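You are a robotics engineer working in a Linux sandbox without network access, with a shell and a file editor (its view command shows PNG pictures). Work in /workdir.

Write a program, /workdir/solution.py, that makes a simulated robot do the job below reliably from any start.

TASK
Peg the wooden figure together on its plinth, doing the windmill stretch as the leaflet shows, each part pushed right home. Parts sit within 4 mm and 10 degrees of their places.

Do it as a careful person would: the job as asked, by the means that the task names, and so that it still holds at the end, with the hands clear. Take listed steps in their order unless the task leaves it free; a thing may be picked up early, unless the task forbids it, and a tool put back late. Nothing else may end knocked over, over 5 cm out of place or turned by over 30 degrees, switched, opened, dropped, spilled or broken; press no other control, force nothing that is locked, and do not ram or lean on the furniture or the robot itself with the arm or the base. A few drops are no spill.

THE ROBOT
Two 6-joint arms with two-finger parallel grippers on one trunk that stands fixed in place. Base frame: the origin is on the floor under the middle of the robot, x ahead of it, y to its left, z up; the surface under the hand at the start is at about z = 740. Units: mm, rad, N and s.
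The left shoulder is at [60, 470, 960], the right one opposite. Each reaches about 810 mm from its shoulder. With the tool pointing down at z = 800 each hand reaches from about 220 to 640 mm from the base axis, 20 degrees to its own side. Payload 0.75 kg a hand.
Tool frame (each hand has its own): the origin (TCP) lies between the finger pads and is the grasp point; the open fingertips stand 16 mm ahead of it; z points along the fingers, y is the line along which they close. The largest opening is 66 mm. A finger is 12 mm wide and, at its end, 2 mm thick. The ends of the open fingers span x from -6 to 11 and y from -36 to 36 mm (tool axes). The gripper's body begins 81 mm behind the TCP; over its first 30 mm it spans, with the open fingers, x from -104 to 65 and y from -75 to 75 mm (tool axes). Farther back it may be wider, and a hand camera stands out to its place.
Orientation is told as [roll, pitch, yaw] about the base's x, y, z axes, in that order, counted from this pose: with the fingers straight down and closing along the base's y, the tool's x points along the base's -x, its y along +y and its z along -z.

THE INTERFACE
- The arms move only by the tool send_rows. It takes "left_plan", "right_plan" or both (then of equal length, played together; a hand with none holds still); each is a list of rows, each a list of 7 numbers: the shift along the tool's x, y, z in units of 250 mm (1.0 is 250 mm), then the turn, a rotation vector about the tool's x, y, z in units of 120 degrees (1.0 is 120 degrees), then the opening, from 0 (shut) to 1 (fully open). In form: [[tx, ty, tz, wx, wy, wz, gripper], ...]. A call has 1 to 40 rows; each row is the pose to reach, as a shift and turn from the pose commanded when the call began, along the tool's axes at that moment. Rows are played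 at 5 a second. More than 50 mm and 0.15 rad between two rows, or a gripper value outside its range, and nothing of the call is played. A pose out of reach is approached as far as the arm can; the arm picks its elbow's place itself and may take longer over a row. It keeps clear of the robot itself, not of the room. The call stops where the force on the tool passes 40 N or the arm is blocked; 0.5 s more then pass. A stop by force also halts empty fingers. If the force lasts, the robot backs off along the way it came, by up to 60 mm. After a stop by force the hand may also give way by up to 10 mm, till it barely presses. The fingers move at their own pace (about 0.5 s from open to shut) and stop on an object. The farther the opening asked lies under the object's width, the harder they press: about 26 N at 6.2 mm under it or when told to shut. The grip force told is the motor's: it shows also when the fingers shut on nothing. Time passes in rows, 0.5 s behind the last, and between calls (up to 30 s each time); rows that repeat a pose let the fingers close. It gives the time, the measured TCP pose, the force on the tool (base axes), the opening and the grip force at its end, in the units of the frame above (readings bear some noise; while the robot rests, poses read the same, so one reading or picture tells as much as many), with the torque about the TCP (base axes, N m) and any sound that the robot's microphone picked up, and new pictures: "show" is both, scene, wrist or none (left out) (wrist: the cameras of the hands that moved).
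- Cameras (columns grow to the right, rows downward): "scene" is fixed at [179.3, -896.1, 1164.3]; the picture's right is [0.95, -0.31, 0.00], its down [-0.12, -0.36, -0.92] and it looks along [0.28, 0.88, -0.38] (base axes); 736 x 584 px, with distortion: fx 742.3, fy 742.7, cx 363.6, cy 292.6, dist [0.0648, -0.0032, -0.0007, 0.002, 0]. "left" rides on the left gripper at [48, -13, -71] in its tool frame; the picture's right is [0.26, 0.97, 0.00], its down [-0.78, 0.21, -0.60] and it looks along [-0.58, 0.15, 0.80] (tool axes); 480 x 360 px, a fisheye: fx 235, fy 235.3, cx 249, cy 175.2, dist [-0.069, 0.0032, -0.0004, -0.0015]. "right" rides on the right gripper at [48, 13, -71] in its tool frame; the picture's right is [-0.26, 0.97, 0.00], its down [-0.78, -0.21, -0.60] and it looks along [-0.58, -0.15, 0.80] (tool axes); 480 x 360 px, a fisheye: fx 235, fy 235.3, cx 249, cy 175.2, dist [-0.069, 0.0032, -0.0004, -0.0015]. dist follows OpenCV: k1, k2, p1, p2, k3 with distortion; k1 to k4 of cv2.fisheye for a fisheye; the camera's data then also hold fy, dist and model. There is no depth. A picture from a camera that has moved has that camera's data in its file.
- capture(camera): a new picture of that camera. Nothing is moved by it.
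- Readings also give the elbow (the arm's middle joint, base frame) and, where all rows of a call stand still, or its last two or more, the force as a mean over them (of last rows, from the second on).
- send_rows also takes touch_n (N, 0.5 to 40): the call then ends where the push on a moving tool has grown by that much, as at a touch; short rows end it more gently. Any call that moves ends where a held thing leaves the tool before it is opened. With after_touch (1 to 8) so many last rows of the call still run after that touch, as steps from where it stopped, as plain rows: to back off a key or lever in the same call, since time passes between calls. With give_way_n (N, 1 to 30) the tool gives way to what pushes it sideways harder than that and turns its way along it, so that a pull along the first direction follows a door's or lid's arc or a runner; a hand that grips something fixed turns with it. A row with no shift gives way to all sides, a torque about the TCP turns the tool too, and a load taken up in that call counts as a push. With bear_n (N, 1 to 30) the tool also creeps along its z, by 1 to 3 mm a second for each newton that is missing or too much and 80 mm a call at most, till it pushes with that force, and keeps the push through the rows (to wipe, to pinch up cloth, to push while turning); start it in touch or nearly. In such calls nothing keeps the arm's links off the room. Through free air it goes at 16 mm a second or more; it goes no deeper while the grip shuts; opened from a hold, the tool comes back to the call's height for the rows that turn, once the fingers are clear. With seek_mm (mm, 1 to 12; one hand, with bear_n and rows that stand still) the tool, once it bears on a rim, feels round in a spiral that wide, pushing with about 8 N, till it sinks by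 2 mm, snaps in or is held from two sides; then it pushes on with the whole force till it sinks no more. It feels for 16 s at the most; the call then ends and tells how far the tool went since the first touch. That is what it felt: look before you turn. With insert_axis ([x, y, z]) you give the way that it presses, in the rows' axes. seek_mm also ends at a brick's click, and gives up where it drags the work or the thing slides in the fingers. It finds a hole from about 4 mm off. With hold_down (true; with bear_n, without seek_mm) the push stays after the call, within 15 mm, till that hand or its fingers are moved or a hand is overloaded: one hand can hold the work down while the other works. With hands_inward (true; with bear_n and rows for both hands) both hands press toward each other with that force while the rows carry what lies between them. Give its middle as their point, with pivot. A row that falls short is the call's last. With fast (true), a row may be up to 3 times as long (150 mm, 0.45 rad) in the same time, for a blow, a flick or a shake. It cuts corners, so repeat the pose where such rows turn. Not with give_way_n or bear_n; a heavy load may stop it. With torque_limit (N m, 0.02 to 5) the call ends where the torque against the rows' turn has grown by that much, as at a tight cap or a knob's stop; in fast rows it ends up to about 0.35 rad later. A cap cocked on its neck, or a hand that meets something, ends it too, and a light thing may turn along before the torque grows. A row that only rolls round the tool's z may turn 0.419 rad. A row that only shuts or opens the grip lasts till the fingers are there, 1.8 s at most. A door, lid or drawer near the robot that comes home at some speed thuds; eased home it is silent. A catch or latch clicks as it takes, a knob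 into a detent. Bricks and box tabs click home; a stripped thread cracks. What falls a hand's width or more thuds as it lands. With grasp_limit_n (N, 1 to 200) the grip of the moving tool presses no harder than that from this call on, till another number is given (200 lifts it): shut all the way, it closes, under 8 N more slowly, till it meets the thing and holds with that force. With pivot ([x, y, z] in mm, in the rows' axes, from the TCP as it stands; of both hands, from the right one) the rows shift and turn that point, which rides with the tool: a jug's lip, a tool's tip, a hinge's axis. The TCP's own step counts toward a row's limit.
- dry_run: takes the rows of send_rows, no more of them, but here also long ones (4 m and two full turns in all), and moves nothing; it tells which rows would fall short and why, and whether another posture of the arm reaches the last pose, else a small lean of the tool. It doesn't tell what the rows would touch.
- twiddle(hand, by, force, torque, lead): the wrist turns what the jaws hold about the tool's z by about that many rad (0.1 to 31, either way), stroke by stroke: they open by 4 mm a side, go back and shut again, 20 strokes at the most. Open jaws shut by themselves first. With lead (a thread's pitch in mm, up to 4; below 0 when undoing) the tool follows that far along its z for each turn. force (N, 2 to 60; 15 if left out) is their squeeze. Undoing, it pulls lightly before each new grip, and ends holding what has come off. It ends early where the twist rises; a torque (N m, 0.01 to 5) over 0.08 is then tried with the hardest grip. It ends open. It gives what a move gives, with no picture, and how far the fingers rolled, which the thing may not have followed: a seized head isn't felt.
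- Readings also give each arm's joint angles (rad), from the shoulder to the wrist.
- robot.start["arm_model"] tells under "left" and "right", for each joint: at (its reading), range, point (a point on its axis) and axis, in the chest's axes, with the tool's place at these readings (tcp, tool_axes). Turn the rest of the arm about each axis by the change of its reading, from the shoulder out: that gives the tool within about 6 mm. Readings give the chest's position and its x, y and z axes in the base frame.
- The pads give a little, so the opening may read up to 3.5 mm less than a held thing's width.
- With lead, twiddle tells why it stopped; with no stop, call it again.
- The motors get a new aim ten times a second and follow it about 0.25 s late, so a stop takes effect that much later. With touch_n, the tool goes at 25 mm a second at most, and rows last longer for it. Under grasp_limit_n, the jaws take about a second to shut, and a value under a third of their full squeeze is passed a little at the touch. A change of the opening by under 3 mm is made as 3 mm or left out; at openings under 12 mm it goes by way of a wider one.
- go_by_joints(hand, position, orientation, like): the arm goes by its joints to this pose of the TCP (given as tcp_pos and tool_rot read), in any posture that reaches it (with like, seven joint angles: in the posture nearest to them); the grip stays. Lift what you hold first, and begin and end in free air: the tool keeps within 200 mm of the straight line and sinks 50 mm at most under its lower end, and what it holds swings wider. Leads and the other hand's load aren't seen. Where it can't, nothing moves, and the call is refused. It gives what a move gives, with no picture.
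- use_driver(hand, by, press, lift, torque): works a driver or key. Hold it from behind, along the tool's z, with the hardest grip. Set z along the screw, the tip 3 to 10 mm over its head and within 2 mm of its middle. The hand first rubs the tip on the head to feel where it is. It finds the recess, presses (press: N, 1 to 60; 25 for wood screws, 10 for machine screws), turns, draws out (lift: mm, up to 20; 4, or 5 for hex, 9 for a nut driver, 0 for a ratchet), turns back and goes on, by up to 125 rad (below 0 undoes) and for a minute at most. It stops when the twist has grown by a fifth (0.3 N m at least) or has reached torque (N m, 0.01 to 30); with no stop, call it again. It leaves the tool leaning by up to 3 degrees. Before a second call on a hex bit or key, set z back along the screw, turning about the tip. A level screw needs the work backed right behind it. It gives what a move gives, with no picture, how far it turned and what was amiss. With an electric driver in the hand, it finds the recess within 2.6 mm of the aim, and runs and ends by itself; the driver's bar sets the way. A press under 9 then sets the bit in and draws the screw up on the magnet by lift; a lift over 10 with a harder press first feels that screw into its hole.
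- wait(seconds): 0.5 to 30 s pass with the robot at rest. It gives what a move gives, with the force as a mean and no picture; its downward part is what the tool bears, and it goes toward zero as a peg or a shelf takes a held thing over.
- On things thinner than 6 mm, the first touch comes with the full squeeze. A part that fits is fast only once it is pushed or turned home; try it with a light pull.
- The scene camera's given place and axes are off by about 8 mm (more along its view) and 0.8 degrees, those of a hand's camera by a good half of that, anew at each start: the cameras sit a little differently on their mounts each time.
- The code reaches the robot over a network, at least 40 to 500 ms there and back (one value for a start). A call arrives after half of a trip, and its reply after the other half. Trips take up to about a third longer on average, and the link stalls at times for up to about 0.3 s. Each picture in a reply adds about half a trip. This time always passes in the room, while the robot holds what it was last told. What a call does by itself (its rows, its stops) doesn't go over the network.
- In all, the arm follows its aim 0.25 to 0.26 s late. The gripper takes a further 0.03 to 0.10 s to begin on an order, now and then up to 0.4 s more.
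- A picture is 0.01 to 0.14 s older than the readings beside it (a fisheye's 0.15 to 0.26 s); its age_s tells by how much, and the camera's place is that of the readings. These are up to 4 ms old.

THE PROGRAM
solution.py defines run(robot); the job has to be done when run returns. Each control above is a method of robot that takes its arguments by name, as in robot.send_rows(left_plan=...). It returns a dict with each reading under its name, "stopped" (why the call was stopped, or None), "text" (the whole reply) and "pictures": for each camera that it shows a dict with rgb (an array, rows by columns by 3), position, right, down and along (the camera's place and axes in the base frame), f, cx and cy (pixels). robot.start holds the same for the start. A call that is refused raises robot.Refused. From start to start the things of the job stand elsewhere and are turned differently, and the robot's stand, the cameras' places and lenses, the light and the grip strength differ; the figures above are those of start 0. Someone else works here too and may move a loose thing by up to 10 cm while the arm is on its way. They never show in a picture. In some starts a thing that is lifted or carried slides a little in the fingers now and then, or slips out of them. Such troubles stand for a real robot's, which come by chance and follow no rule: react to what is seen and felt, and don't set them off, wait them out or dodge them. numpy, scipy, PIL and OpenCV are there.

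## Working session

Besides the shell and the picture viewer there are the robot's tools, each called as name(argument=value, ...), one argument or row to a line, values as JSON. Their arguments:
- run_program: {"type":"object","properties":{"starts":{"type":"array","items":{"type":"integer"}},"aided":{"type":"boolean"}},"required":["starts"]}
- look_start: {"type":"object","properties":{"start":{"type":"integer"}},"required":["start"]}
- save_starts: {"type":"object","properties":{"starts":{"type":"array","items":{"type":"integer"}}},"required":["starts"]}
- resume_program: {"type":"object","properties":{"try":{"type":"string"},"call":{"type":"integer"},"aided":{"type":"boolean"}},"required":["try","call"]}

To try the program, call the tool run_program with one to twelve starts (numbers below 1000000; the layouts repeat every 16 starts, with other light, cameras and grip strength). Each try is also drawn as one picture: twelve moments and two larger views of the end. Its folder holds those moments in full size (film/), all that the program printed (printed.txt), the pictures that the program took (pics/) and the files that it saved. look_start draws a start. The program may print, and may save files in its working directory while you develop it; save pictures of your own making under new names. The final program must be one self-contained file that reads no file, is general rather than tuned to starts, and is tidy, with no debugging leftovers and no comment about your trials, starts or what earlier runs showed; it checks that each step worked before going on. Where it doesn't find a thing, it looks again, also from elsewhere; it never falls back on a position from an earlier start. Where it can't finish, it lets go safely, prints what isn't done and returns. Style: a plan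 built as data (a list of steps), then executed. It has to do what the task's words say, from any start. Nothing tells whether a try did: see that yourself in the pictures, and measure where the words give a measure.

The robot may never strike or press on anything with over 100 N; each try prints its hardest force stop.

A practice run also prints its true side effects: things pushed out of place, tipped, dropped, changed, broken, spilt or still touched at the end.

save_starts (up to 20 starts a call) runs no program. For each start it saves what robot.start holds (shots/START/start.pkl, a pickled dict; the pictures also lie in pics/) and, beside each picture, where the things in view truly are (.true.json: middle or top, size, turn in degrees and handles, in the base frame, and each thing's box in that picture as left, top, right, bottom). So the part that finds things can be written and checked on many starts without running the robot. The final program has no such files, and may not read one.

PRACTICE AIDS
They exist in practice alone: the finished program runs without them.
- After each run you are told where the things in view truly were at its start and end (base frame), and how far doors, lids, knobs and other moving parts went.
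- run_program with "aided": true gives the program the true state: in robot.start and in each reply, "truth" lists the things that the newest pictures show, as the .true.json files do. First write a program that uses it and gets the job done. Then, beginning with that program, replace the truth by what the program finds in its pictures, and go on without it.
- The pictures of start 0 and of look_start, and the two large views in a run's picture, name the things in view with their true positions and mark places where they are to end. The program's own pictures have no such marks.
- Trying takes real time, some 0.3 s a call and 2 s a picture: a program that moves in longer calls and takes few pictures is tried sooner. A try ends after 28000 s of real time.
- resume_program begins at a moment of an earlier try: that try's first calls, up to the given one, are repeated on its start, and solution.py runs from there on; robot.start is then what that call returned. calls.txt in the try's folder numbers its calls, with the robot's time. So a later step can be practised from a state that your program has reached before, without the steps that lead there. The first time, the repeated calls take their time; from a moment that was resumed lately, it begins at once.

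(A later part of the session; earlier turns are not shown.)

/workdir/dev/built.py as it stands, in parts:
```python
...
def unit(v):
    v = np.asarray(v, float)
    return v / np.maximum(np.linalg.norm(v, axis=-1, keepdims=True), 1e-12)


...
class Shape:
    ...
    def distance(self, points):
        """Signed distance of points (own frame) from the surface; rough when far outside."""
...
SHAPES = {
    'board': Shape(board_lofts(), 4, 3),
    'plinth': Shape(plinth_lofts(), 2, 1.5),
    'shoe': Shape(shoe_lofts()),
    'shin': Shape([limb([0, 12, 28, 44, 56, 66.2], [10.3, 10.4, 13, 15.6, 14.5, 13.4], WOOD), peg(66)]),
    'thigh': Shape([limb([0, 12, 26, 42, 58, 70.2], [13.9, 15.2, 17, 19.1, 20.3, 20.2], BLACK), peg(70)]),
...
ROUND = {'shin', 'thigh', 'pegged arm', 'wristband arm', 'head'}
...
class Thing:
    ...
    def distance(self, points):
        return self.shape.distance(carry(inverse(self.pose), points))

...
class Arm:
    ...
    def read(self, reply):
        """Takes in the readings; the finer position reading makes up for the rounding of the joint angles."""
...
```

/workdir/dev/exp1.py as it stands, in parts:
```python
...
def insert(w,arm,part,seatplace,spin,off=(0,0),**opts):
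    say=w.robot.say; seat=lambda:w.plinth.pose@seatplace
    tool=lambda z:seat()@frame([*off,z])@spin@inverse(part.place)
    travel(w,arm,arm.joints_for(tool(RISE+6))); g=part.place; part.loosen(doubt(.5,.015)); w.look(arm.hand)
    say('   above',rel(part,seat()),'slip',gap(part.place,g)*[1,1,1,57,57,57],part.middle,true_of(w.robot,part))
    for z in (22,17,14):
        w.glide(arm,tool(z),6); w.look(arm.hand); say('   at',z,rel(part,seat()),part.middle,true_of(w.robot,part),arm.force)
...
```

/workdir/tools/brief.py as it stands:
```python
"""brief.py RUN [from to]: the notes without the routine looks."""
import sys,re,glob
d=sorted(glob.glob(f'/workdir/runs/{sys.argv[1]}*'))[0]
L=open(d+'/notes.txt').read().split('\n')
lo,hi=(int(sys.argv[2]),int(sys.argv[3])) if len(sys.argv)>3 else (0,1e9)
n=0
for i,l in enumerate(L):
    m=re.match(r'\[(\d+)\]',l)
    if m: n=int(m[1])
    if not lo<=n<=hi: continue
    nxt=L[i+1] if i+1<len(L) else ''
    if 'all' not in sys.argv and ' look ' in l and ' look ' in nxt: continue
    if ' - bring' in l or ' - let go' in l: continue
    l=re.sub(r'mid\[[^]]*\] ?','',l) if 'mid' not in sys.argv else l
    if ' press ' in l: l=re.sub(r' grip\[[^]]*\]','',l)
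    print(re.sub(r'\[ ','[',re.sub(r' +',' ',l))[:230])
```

View /tmp/m.png

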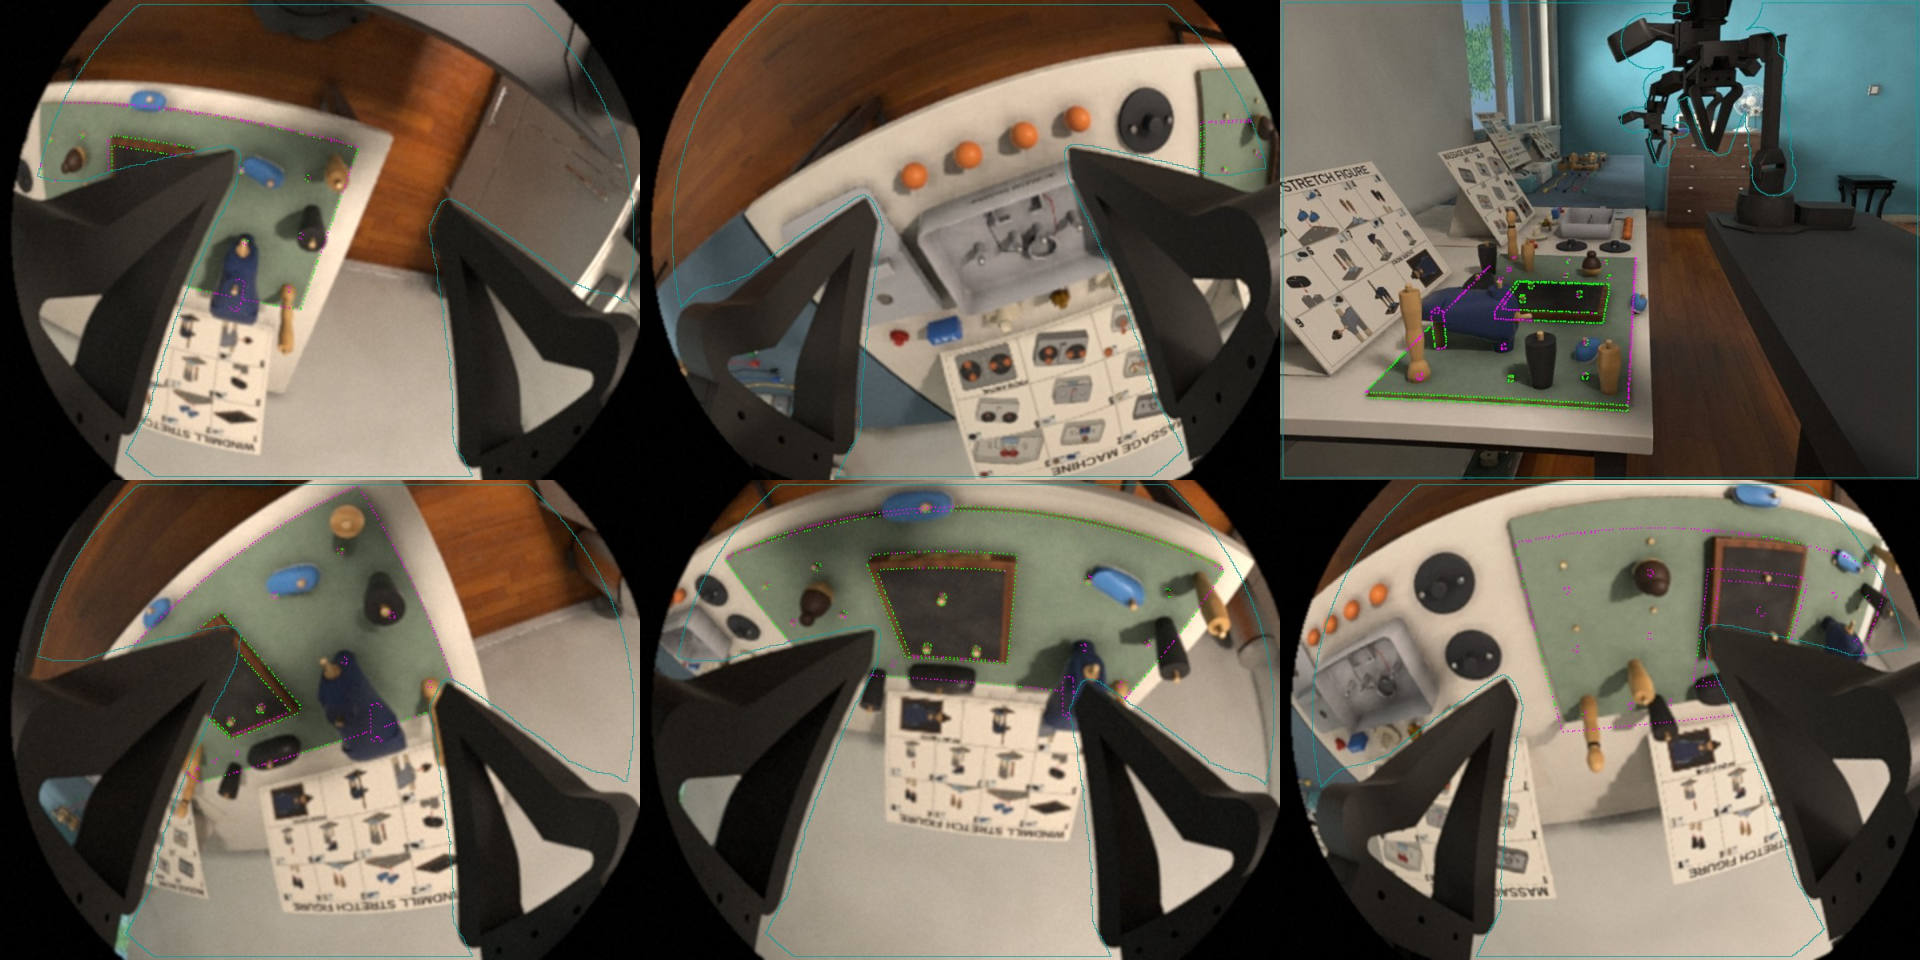

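```bash
cd /workdir; python3 tools/brief.py 028_start33 276 400 | cut -c1-200 | grep -v REFIT | head -64
```

```text
[280] look 70/87 hip block grip[0.8 0.2 -1.6 0.3 0.3 1.2] true [616 -291 771] yaw54 tilt0 foot749 
[280] holds 46.8 grip [32.4, 33.1]
[285] look 66/84 hip block grip[1. 0.1 -2. 0.9 -0.2 1.5] true [613 -291 793] yaw54 tilt1 foot770 
[285] TROUBLE the hip block lies badly in the hand
[294] look 66/82 6/22 hip block rel[-0.1 1. 7.4 -0.1 0. 0.1] grip[0.9 0.4 -1.5 0.3 0.6 1.4] true [606 -283 778] yaw141 tilt1 foot754 
[295] press [4.6 -0.3 3.2] open 46.8 hip block rel[-0.1 1.1 1.8 0.2 -0.3 -0.2]
[296] press [1. 0.6 3.3] open 46.8 hip block rel[0.9 0.4 1.7 0.2 -0.3 -0.5]
[297] press [5.9 0. 2.5] open 46.8 hip block rel[1.3 0.5 1.8 0.4 -0.4 -0.7]
[299] plinth [0.1 0.5 0.2 -0. 0. 0.1] true [510 -125 763] yaw0 tilt0 foot749
[300] look 72/90 hip block rel[0.3 0.9 0.1 0. 0. -0.6] true [607 -285 771] yaw140 tilt0 foot749 BAD plinth:15/55
[300] RECONSIDER plinth [-0. -0. -0.] 0.27 55
[302] look 
[302] == take hip block right tilt 50 at (0, 0, 19) t=426 -> seat
[304] look 50/78 hip block tilt0.1 true [607 -285 771] yaw140 tilt0 foot749 BAD plinth:15/64
[304] RECONSIDER plinth [-0. -0. -0.] 0.23 64
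[311] look 22/35 hip block grip[0.7 0.6 0. -0.2 0.4 -0.3] true [609 -284 772] yaw140 tilt0 foot749 
[311] holds 46.8 grip [32.9, 33.1]
[316] look 32/37 hip block grip[0.1 0.3 -0. -0.5 0.6 -0.6] true [603 -284 796] yaw140 tilt1 foot772 BAD shoe:6/35
[316] RECONSIDER plinth [-1.6 9. 0.8] 0.79 73
[327] look 27/39 0/3 hip block rel[0.3 0.5 13.3 0.2 0.3 0.3] grip[0.8 -0.1 0.2 0.1 1.9 -0.4] true [566 -121 962] yaw181 tilt2 foot938 
[328] press [-1.1 -1.4 13.1] open 46.8 hip block rel[0.7 4.1 10.6 0.1 -1.8 -0.5]
[329] press [-1. -1.4 13. ] open 46.8 hip block rel[0.9 3.3 10.6 0.1 -1.8 -0.6]
[330] press [-3.2 -1.9 12.2] open 46.8 hip block rel[1.3 2.1 10.4 -0.1 -1.7 -0.6]
[331] press [-3.9 -1.8 12.5] open 46.8 hip block rel[-0.5 1. 10.5 0.1 -1.5 -0.6]
[332] press [-0.8 -2.2 9. ] open 46.8 hip block rel[-0.8 2.9 10.7 0.3 -2.4 -0.9]
[340] look 36/46 0/3 hip block rel[0. 0.3 22.3 -0.7 -0.3 0.1] grip[1.8 0.2 -1.1 0.4 4.9 0.4] true [566 -121 971] yaw181 tilt1 foot948 
[341] press [2.5 -0. 7.2] open 46.8 hip block rel[1.1 2.4 10.4 -0.4 -1.2 -0.2]
[342] press [-3.6 -2. 6. ] open 46.8 hip block rel[2.2 0.6 10.5 -0.1 -1.3 -0.6]
[343] press [2.5 0.5 10.2] open 46.8 hip block rel[2.2 0.5 10.4 -0. -1.3 -0.7]
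[344] press [0.2 0.1 9.2] open 46.8 hip block rel[3. -0.6 10.7 -0.1 -1.3 -0.8]
[345] press [-0.7 -0.5 2.7] open 46.8 hip block rel[2.7 -0.3 10.9 0.5 -1.5 -1.2]
[356] look 33/49 0/3 hip block rel[-0.5 -0.2 13.6 -0. 0.2 -0.2] grip[2.1 0.1 -1.5 0.5 6.9 0.5] true [566 -121 963] yaw181 tilt0 foot940 
[357] press [-0.4 -0.2 5. ] open 46.8 hip block rel[0.6 1.8 10.7 -0.4 -0.8 -0.1]
[358] press [-0.7 0. 6.1] open 46.8 hip block rel[0.6 2. 10.6 -0.3 -1. -0.3]
[359] press [-1.1 -0.2 9.1] open 46.8 hip block rel[1.1 2.5 10.6 -0.5 -1.3 -0.3]
[360] press [-0.5 -0.1 7.9] open 46.8 hip block rel[0.9 2.5 10.6 -0.7 -1.3 -0.2]
[361] press [-3.9 -1.7 1.4] open 46.8 hip block rel[0.4 2.6 10.8 -0.4 -1.3 -0.2]
[363] look 25/48 0/1 hip block rel[1. 3.7 11.4 0.6 -0.1 0.5] grip[0.8 -0.2 -0.9 -0.5 8.1 0.9] true [566 -119 961] yaw181 tilt0 foot938 
[364] TROUBLE the hip block does not go on
[374] look 23/46 7/31 hip block rel[0.4 0.7 7.4 0.1 0.1 0.1] grip[1.4 0.5 -0.6 -1.3 9.1 -0.3] true [427 14 780] yaw119 tilt1 foot756 
[375] press [-0.6 -2.7 3.6] open 46.8 hip block rel[-0.9 3.2 6.1 0.3 -0.7 0.1]
[376] press [-0.8 -0.8 3.6] open 46.8 hip block rel[-0.9 3.4 6.2 0.2 -0.7 -0.1]
[377] press [0.8 0.2 -0.9] open 46.8 hip block rel[-2.2 4.1 7. 0.3 -0.8 -0.1]
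[379] plinth [0.2 1. 0.2 -0. 0. 0.3] true [510 -125 763] yaw0 tilt0 foot749
[380] look 21/55 hip block rel[1.3 0.5 0. 0. 0. -1.9] true [427 17 778] yaw119 tilt7 foot748 
[382] look BAD hip bl:14/59
[382] == take hip block right tilt 40 at (0, 0, 19) t=538 -> seat
[384] look 19/102 hip block tilt0.1 true [427 17 778] yaw119 tilt7 foot748 
[397] look 57/77 hip block grip[-1.8 0.1 0.5 0.2 -1.1 -0.5] true [427 17 778] yaw119 tilt6 foot749 
[397] holds 46.8 grip [33.0, 33.2]
```

```bash
cd /workdir; python3 tools/brief.py 028_start39 398 512 | cut -c1-200 | grep -v "REFIT" | awk '!/ press /|| ++n%4==1' | head -44; grep -h RECONSIDER runs/028*/notes.txt | grep -v "start35" | awk '{print}' | grep -v "\[ *-\?0\. \+-\?0\. \+-\?0\.\]" | wc -l; for r in 32 33 34 36 38 39 40; do echo $r $(grep RECONSIDER runs/028_start$r/notes.txt | wc -l) $(grep RECONSIDER runs/028_start$r/notes.txt | grep -v "\[ *-\?0\. \+-\?0\. \+-\?0\.\]" | sed 's/RECONSIDER//; s/  */ /g' | head -12); done
```

```text
[399] look 45/52 hip block grip[-0.3 0.6 -0.3 0. 0.1 0.1] true [416 -273 802] yaw60 tilt0 foot779 
[407] look 34/61 26/34 hip block rel[0.4 0.7 14.1 0.2 0. -0. ] grip[0.1 1.6 -0.1 -1.7 -0.2 0. ] true [517 -73 963] yaw-2 tilt2 foot939 
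[408] press [-2.6 -2. 12.3] open 46.8 hip block rel[-0.1 3.8 11.1 -0.5 -1.5 -0.4]
[412] press [-3. -2. 7.8] open 46.8 hip block rel[-7.1 6.1 11.2 0.3 -1.7 0.5]
[420] look 39/61 29/38 hip block rel[-0.6 -0.2 16.6 0. 0.5 0.2] grip[1. 2.4 -0.7 -2.1 0.4 0.6] true [517 -72 966] yaw-2 tilt3 foot941 
[424] press [1. 0.8 10.5] open 46.8 hip block rel[2.3 4.7 10.9 -0.7 -1.6 -0.4]
[433] look 30/57 26/34 hip block rel[0.5 0.2 21.4 -0.3 -0.7 0. ] grip[1.4 2.9 -1.4 -2.5 1.4 1.1] true [518 -72 971] yaw-2 tilt3 foot947 
[436] press [3.1 2.1 6.8] open 46.8 hip block rel[8.5 1.7 11.6 -1.5 -1.8 -1.6]
[440] look 26/56 22/35 hip block rel[9.7 2.7 12. -2.1 -1.1 -1.9] grip[1.2 2.4 -1.4 -2.3 2.3 0.7] true [526 -70 961] yaw-4 tilt4 foot937 BAD thigh:3/39
[441] TROUBLE the hip block does not go on
[448] look 21/57 hip block rel[-2. 0.2 16.1 -0.2 0.1 0.4] grip[0.8 1.7 1.1 -3.3 3.7 -0.4] true [378 -253 790] yaw177 tilt3 foot765 
[451] look 26/57 7/39 hip block rel[1.5 -1.2 6.4 -0.3 0.3 0.5] grip[0.8 1.6 1.1 -3.4 3.7 -0.5] true [375 -252 780] yaw177 tilt3 foot755 
[453] press [-1.5 -0.9 6.4] open 46.8 hip block rel[-1.7 -0.9 2.1 0.3 -0.1 -0.2]
[456] plinth [-1.7 -1.2 -0. -0. -0. -0.4] true [460 -75 763] yaw0 tilt0 foot749
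[457] look 29/101 hip block rel[1.2 2.1 0. -0. 0. 0.1] true [378 -253 776] yaw176 tilt5 foot748 
[459] look BAD hip bl:14/61
[459] == take hip block right tilt 30 at (0, 0, 19) t=720 -> seat
[468] look 45/85 hip block grip[-0.3 0.3 -1.6 0. 0.7 0.7] true [379 -254 776] yaw177 tilt5 foot749 
[468] holds 47.1 grip [29.5, 29.3]
[471] look 35/86 hip block grip[-0. 1.1 -2.4 -0.6 0.7 1.2] true [381 -251 811] yaw177 tilt5 foot782 
[483] look 48/75 31/34 hip block rel[0.5 0.6 16.8 -0.2 -0.1 0.1] grip[1.3 0.9 -3. 0.7 1.2 2.3] true [517 -72 965] yaw0 tilt0 foot943 
[486] press [4.3 3.1 7.8] open 47.1 hip block rel[8.9 3.8 12.3 -1.7 -2.1 -1.1]
[499] look 49/74 28/32 hip block rel[0.1 -0.1 16.5 0.1 -0.1 -0.1] grip[1.3 0.7 -3.2 1. 3.6 1.8] true [516 -73 965] yaw0 tilt0 foot943 
[501] press [-4.4 -3.6 7.2] open 47.1 hip block rel[-0.1 0.8 1.2 -0.1 -0.7 -0.2]
[506] look 50/74 15/35 hip block rel[-0.9 -0.5 1. -0.4 -0.4 0.3] grip[1.2 0.5 -3. 1.2 3.6 1.7] true [515 -73 950] yaw0 tilt0 foot927 
[508] plinth [-1.6 -1. -0.1 -0. -0. -0.4] true [460 -75 763] yaw0 tilt0 foot749
[511] look 
[511] == take pegged arm left tilt 45 at (0, 0, 66) t=787 -> seat
45
32 1
33 4 [316] plinth [-1.6 9. 0.8] 0.79 73
34 9 [492] plinth [-4.3 5.9 0. ] 0.84 70
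36 10
38 1
39 5
40 2 [352] plinth [-3. -1.7 -0.4] 0.55 89
```

```bash
cd /workdir; cat > tools/tries.py <<'E'
"""tries.py RUNPREFIX: push attempts for each pegging."""
import sys,re,glob,collections
R=collections.defaultdict(list)
for pre in sys.argv[1:]:
  for d in sorted(glob.glob(f'/workdir/runs/{pre}*')):
    L=open(d+'/notes.txt').read().split('\n'); kind=None; n=0; prev=''
    for l in L+['== take end']:
        if '== take' in l:
            if kind and n: R[kind].append('%s:%d%s'%(d.split('start')[-1],n,'' if done else 'x'))
            m=re.search(r'== take (.*?) (left|right).*-> seat',l); kind=m[1] if m else None; n=0; done=False; over=False
        if kind and not over:
            if ' press ' in l and ' press ' not in prev: n+=1
            if kind=='head' and ' neck ' in l: n+=1
            if 'let go' in l: done=over=True
            if 'TROUBLE' in l: over=True
        prev=l
for k,v in R.items(): print(k,len(v),*[x for x in v if not x.endswith(':1')])
E
python3 tools/tries.py 028; python3 tools/brief.py 028_start32 280 350 | cut -c1-200 | head -50
```

```text
shoe 15 36:3 38:2x
shin 17
thigh 15 32:1x 34:2
hip block 9 33:3x 33:3 39:3x 39:2
pegged arm 8 39:2
trunk 6 33:2 34:2
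wristband arm 4
head 4 34:12 36:12 39:10 40:12
[281] look 25/54 thigh rel[0. -0.4 16.8 -0.1 0.2 0.6] grip[-1.2 1.2 -1.9 -1.6 1.2 0.2] true [467 -159 913] yaw241 tilt2 foot872 
[282] press [1.4 -0.7 8.6] open 36.6 thigh rel[3.5 0.3 9.6 -0.8 -0.6 -0.5]
[283] press [1. -0.2 7.5] open 36.4 thigh rel[3.4 -2. 8.2 -0.8 -0.4 -0.9]
[284] press [-0.5 -1. 6.4] open 36.3 thigh rel[3.1 -3.7 7.2 -0.7 -0.3 -1.1]
[285] press [0.5 -0.5 4.5] open 35.3 thigh rel[0. -7.8 -2. -0.1 0.3 -0.9]
[286] press [-0.8 -0.9 1.4] open 35.3 thigh rel[0.5 -8.6 -2.1 -0.2 0.2 -1.1]
[288] look 11/63 0/4 thigh rel[0.2 -8.3 -1.9 1.4 -0.5 -1.3] grip[-1.7 1. -1.6 -2.7 0.5 1.4] true [475 -168 901] yaw243 tilt21 foot853 
[288] REFIT 0.28
[288] TROUBLE the thigh is not where it should be
[293] look 10/67 1/22 thigh rel[-1.6 2.4 40.2 0.9 0.4 179.6] grip[-1.5 0.7 -1.8 -2.1 0. 0.8] true [465 -337 835] yaw24 tilt20 foot787 BAD shin:0/32
[293] REFIT 0.26
[293] TROUBLE the thigh is not where it should be
[297] look 9/75 0/30 thigh rel[-0.1 2.7 36. -0.1 0.8 170.2] grip[-1.1 0.3 -1.6 -2.3 -1. 1. ] true [468 -357 831] yaw14 tilt19 foot784 BAD shin:1/41
[297] REFIT 0.36
[299] look 7/59 thigh rel[-0.5 3.1 12.8 0.1 -0.5 0. ] grip[-10.3 1.1 -4.2 12.3 -4.4 15.7] true [464 -361 800] yaw34 tilt15 foot754 
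[299] REFIT 0.15
[299] TROUBLE the thigh is not where it should be
[305] look 20/58 thigh rel[-0.8 -0.1 13.8 0.3 1. -0.4] grip[-10. 1.4 -4.5 11.1 -3. 16.8] true [467 -358 801] yaw14 tilt15 foot755 
[305] REFIT 0.33
[307] look 24/60 thigh rel[0.2 1.3 7.7 -0.1 -0.2 0.2] grip[-10. 1.5 -4.6 11. -2.7 16.9] true [467 -358 795] yaw15 tilt17 foot748 
[308] press [-3.7 -1.4 8.8] open 35.2 thigh rel[-0.6 -2. 4.2 0. 0.3 -0.1]
[309] press [-1.2 -0.3 8.9] open 35.2 thigh rel[-0.8 -2.2 4.2 0.1 0.3 -0.2]
[310] press [0. 0.4 3.9] open 35.2 thigh rel[-0.7 -2.4 4.4 0.1 0.3 -0.4]
[312] plinth [0.3 0.4 0.3 0. 0. 0.1] true [410 -125 763] yaw0 tilt0 foot749
[315] look BAD shin:0/42
[315] INSPECT
[321] look BAD shin:0/38
[321] REFIT 0.43
[321] REFIT 0.45
[321] REFIT 0.81
[321] REFIT 0.07
[321] REFIT 0.86
[321] built left shoe [0.8 3.3 0. 3.5 -18.2] true [451 -92 784] yaw0 tilt0 foot767
[321] find shin 1.61 3 views [400.2 -143.4 783.4] tilt 83 true [400 -145 782] yaw100 tilt84 foot760
[321] TROUBLE the figure leans and cannot be reached
[322] look 
[322] INSPECT
[328] look 
[328] REFIT 0.51
[328] REFIT 0.56
[328] REFIT 0.82
[328] REFIT 0.91
[328] built left shoe [0.6 3.5 -0.6 3.3 -18.1] true [451 -92 784] yaw0 tilt0 foot767
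[328] TROUBLE the figure leans and cannot be reached
[329] look 
[329] INSPECT
[335] look 
[335] REFIT 0.48
[335] REFIT 0.56
[335] REFIT 0.81
```

```bash
cd /workdir; python3 tools/brief.py 028_start38 98 152 | cut -c1-190 | awk '!/ press /|| ++n%2==1'| head -30; python3 tools/brief.py 028_start36 150 206 | cut -c1-190 | awk '!/ press /|| ++n%3==1'| head -20; for r in 33 36 38 39 40; do grep " built " runs/028_start$r/notes.txt | sed 's/  */ /g' | awk '!s[$3 $4]++' | cut -c1-150; done
```

```text
[100] look 51/69 shoe grip[0.6 -0.3 0.8 0.9 -0.2 -0.5] true [405 104 767] yaw40 tilt0 foot749 
[100] holds 28.5 grip [30.9, 30.8]
[104] look 48/65 shoe grip[0.7 -0.2 0.9 0.7 -0.1 -0.4] true [404 102 790] yaw40 tilt1 foot772 
[113] look 59/70 shoe rel[-0.4 0.3 14.2 0.3 0. 0.2] grip[0.7 -0.2 0.9 0.7 -0.2 -0.3] true [551 -108 799] yaw1 tilt1 foot781 
[114] press [-3.4 -2.4 7.7] open 28.5 shoe rel[3.9 0.7 10.2 -1. -0.2 -0.1]
[116] press [-1.3 -1. 9.5] open 28.5 shoe rel[4.3 0.7 10.2 -0.9 -0.3 -0.3]
[118] press [-0.6 0.7 0.6] open 28.5 shoe rel[5.6 1.2 10.9 -1.4 -0.5 -0.7]
[125] look 44/68 shoe rel[0.1 -0.1 20. 0.2 -0.2 -0.1] grip[1.1 -0.3 -1.1 1.1 8.5 -0.9] true [552 -108 803] yaw0 tilt3 foot784 
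[127] press [-2.2 -0.9 11.5] open 28.2 shoe rel[5.2 1.3 10.8 -1.1 -0.6 -0.5]
[129] press [-1.6 -0.9 13.2] open 28.2 shoe rel[5. 1.1 10.6 -1. -0.7 -0.6]
[132] look 17/81 0/30 shoe rel[5.8 2. 10.4 0.1 0. 0.9] grip[2.5 -0.1 -0.9 0.5 9.9 -2.6] true [558 -106 797] yaw-1 tilt12 foot774 
[132] REFIT 0.15
[132] TROUBLE the shoe is not where it should be
[139] look 20/74 shoe rel[1.7 -0.2 14. -0.2 -0.3 0.4] grip[1.5 1.3 -0.5 -3.9 15.6 -1.3] true [485 -255 779] yaw96 tilt6 foot758 
[139] REFIT 0.59
[141] look 36/63 shoe rel[-0.4 -0.5 5.9 0.4 0.2 -0.4] grip[3.8 -0.8 -1.8 1.7 21.2 -1.9] true [486 -256 772] yaw99 tilt1 foot754 
[142] press [-8.2 -1.6 10.2] open 28.1 shoe rel[-0.4 -0.9 6. -0.5 -1.1 -0.2]
[144] press [-2.1 1.1 0.2] open 28.1 shoe rel[-0.2 3.2 5.4 -0. -0.8 2. ]
[146] plinth [-0. 0.4 0.2 0. 0. -0.1] true [510 -75 763] yaw0 tilt0 foot749
[152] look 
[152] == take shoe right tilt 30 flip at (-2, 0, 16.5) t=262 -> seat
[152] look 43/73 shoe rel[-0.1 -0.5 15.6 -0.1 0.3 0.5] grip[1.5 0.2 -0.3 -1.1 1. -0.4] true [501 -158 800] yaw0 tilt2 foot781 
[153] press [-3.6 -2.2 8.2] open 28.8 shoe rel[1.4 1.9 9.1 -0.5 -0.2 -0.4]
[156] press [0.6 0.7 7.6] open 28.8 shoe rel[0.7 1.2 7.5 -0.2 -0.5 -0.7]
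[174] look 48/74 shoe rel[-2.9 -3. 12.2 0.3 0.7 -0.3] grip[1.7 0.2 -1.3 -1. 0.6 -0.6] true [498 -161 796] yaw-1 tilt2 foot777 
[176] press [-0.5 -0.2 8.6] open 28.6 shoe rel[3.3 2.5 8.8 -0.4 -0.8 0.3]
[179] press [-5.8 -6.5 1.6] open 28.6 shoe rel[4.2 3.3 9.3 -0.2 -1.1 0.8]
[196] look 47/75 shoe rel[-2. -0.1 13. 0.5 -0.1 -0.3] grip[3. 0.3 -2.6 -0.9 2.5 -0.8] true [499 -158 797] yaw-1 tilt1 foot779 
[199] press [-3.2 -3. 6. ] open 28.8 shoe rel[-0.2 0.3 -0.2 -0.3 0. -0.2]
[201] look 45/74 8/22 shoe rel[-0.5 -0.4 0.1 0.7 -0.3 -0.7] grip[3.1 0. -2.8 -1.2 3.5 -0.3] true [501 -158 785] yaw-1 tilt0 foot767 
[203] plinth [0.6 0.7 0.1 0. 0. 0.2] true [460 -125 763] yaw0 tilt0 foot749
[206] look 
[206] == take shin right tilt 45 at (0, 0, 46) t=289 -> seat
[619] built left shoe [ 0.3 0.5 3.1 -4.9 -12.4] true [548 -89 785] yaw1 tilt0 foot767
[619] built left shin [-0. -2.9 3. 1.2 1.8] true [564 -89 830] yaw-64 tilt3 foot790
[619] built right thigh [2.3 0. 0.8 2.4 0.1] true [ 567 -155 898] yaw191 tilt3 foot856
[619] built trunk [ 1.6 3.6 11. 5.5 -0.3] true [ 508 -121 966] yaw-1 tilt5 foot900
[721] built right shoe [ 0.1 2.3 -1.6 3.6 -11.3] true [ 549 -155 784] yaw0 tilt0 foot767
[721] built left thigh [-10.2 23.5 -1.9 6. -6.3] true [562 -89 897] yaw-28 tilt0 foot857
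[761] built hip block [ 4.9 -8.6 -9.3 -1.2 18.6] true [ 562 -122 949] yaw181 tilt0 foot927
[712] built right shoe [ 0.6 0.9 0.1 -5.9 -12.5] true [ 502 -158 784] yaw0 tilt0 foot767
[719] built left shoe [ 0.4 3. 1.7 -1.7 -19.6] true [501 -91 784] yaw-1 tilt0 foot767
[527] built right shoe [ -2.5 2.1 -0.7 2.9 -10.4] true [ 549 -106 784] yaw1 tilt0 foot767
[534] built left shoe [-0.2 -0.6 0.3 -1.6 -1.5] true [548 -39 784] yaw1 tilt0 foot767
[658] built pegged arm [-0.3 -4.4 -0.3 -0.5 -0.1] true [414 -79 839] yaw43 tilt0 foot767
[686] built right shoe [ 0.4 0.8 -1.7 0.5 -5.8] true [ 501 -109 784] yaw1 tilt0 foot767
[843] built hip block [-2.9 1.4 -0.5 19.3 -0.2] true [514 -76 949] yaw2 tilt0 foot927
[542] built right shoe [-1.1 -0.9 -5.2 6.4 1.6] true [ 499 -209 784] yaw-1 tilt0 foot767
[549] built left shin [ -3.8 11.2 5.4 4.7 -10.6] true [ 513 -143 829] yaw206 tilt0 foot791
```

```bash
cd /workdir; sed -n 1,232p dev/geom.py | grep -n "def \|class \|self\.[a-z_]* *=\|self\.[a-z_]*, " | head -70; cat > /tmp/st.py <<'E'
import sys; sys.path.insert(0,'/workdir/dev')
from built import *
from scipy.spatial import ConvexHull
np.set_printoptions(precision=2,suppress=True)
rng=np.random.default_rng(0)
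for kind in ('shoe','hip block','trunk','head','shin','thigh','pegged arm','wristband arm'):
    s=SHAPES[kind]; P=s.points[ConvexHull(s.points).vertices]
    g=rng.uniform(s.low,s.high,(60000,3)); com=g[s.distance(g)<0.5].mean(0)
    D=unit(rng.normal(size=(400,3))); h=lambda D:((P-com)@D.T).max(0)
    for it in range(400):
        T=unit(D+rng.normal(size=D.shape)*.12*rng.random((len(D),1))); b=h(T)<h(D); D[b]=T[b]
    if kind in ROUND: D=np.c_[np.hypot(D[:,0],D[:,1]),0*D[:,0],D[:,2]]
    else: D[:,1]=abs(D[:,1])
    print(kind,'com',com); left=np.ones(len(D),bool)
    while left.any():
        d=D[left][np.argmin(h(D[left]))]; m=left&(D@d>.97); left&=~m
        if m.mean()>.01: print('   down',d,'tilt %.0f'%np.degrees(np.arccos(-d[2])),'h %.1f'%h(d[None])[0],'p %.2f'%m.mean())
E
python3 /tmp/st.py
```

```text
13:def unit(v):
18:def turn(vector):
22:def turn_of(R):
26:def spun(angle, i, j):
35:def rot_x(angle):
39:def rot_y(angle):
43:def rot_z(angle):
47:def frame(p=(0, 0, 0), R=np.eye(3)):
53:def inverse(T):
57:def carry(T, points):
63:def shifted(T, shift):
67:def nudged(T, step):
72:def gap(T, S):
77:def lever(arm):
89:def oval(a, b, power=2.0, at=(0, 0), count=32):
96:def oblong(a, b, at=(0, 0)):
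100:class Loft:
103:    def __init__(self, levels, outlines, colours, place=np.eye(4)):
104:        self.levels, self.outlines = np.array(levels, float), np.array(outlines, float)
105:        self.colours = np.broadcast_to(colours, len(levels) - 1)
106:        self.place = place
109:def lathe(profile, colours, place=np.eye(4), count=32):
113:def block(a, b, low, high, colour, at=(0, 0)):
117:def spread(a, b, spacing, counts=None):
125:class Shape:
128:    def __init__(self, lofts, spacing=2.0, cell=1.0, like=None):
129:        self.lofts, self.spacing, self.cell = lofts, spacing, cell
130:        a, b, normals, colours = (np.concatenate(x) for x in zip(*map(self._edges, lofts)))
131:        self.points, index, self.counts = spread(a, b, spacing, like and like.counts)
132:        self.normals, self.colours, self.tangents = normals[index], colours[index], unit(b - a)[index]
133:        self.low, self.high = a.min(0), a.max(0)
134:        self.centre = (self.low + self.high) / 2
135:        self.radius = np.linalg.norm(a - self.centre, axis=1).max()
136:        self._grid = None
139:    def _edges(loft):
155:    def _build_grid(self):
156:        self.corner = self.low - 12 * self.cell
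174:        self._grid = (np.where(solid, 0.5 - within, out - 0.5) * self.cell).astype(np.float32)
176:    def distance(self, points):
185:    def specks(self, count):
195:    def hides(self, points, eye, depth=0.4):
216:    def outline(self, eye):
222:        facing = np.einsum('nij,nj->ni', self.normals, ray)
shoe com [-11.39  -0.05  10.7 ]
   down [ 0.  0. -1.] tilt 0 h 10.7 p 0.28
   down [-0.01  0.95  0.31] tilt 108 h 14.9 p 0.51
   down [0.01 1.   0.  ] tilt 90 h 15.0 p 0.18
   down [-0.47  0.    0.88] tilt 152 h 17.4 p 0.02
hip block com [ 0.03  0.15 16.88]
   down [ 0.  0. -1.] tilt 0 h 16.9 p 0.26
   down [ 1.    0.   -0.03] tilt 88 h 22.7 p 0.21
   down [-1.    0.   -0.03] tilt 88 h 22.8 p 0.25
   down [0.53 0.   0.85] tilt 148 h 25.4 p 0.16
   down [-0.53  0.    0.85] tilt 148 h 25.4 p 0.12
trunk com [39.67 -0.09 62.29]
   down [-0.18  0.98  0.  ] tilt 90 h 34.3 p 0.74
   down [0.29 0.   0.96] tilt 163 h 41.7 p 0.15
   down [ 0.49  0.   -0.87] tilt 29 h 42.6 p 0.10
head com [-0.06  0.06 26.27]
   down [ 0.98 -0.    0.21] tilt 102 h 20.8 p 0.99
shin com [ 0.01  0.01 37.94]
   down [ 0.99  0.   -0.12] tilt 83 h 14.7 p 0.99
thigh com [-0.03 -0.   40.28]
   down [ 0.99 -0.   -0.12] tilt 83 h 18.8 p 0.97
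   down [ 0.  0. -1.] tilt 0 h 40.3 p 0.03
pegged arm com [ 0.03 -0.02 68.39]
   down [1.   0.   0.01] tilt 91 h 13.3 p 1.00
wristband arm com [-0.01  0.01 56.94]
   down [ 1.   -0.    0.01] tilt 91 h 12.3 p 1.00
```

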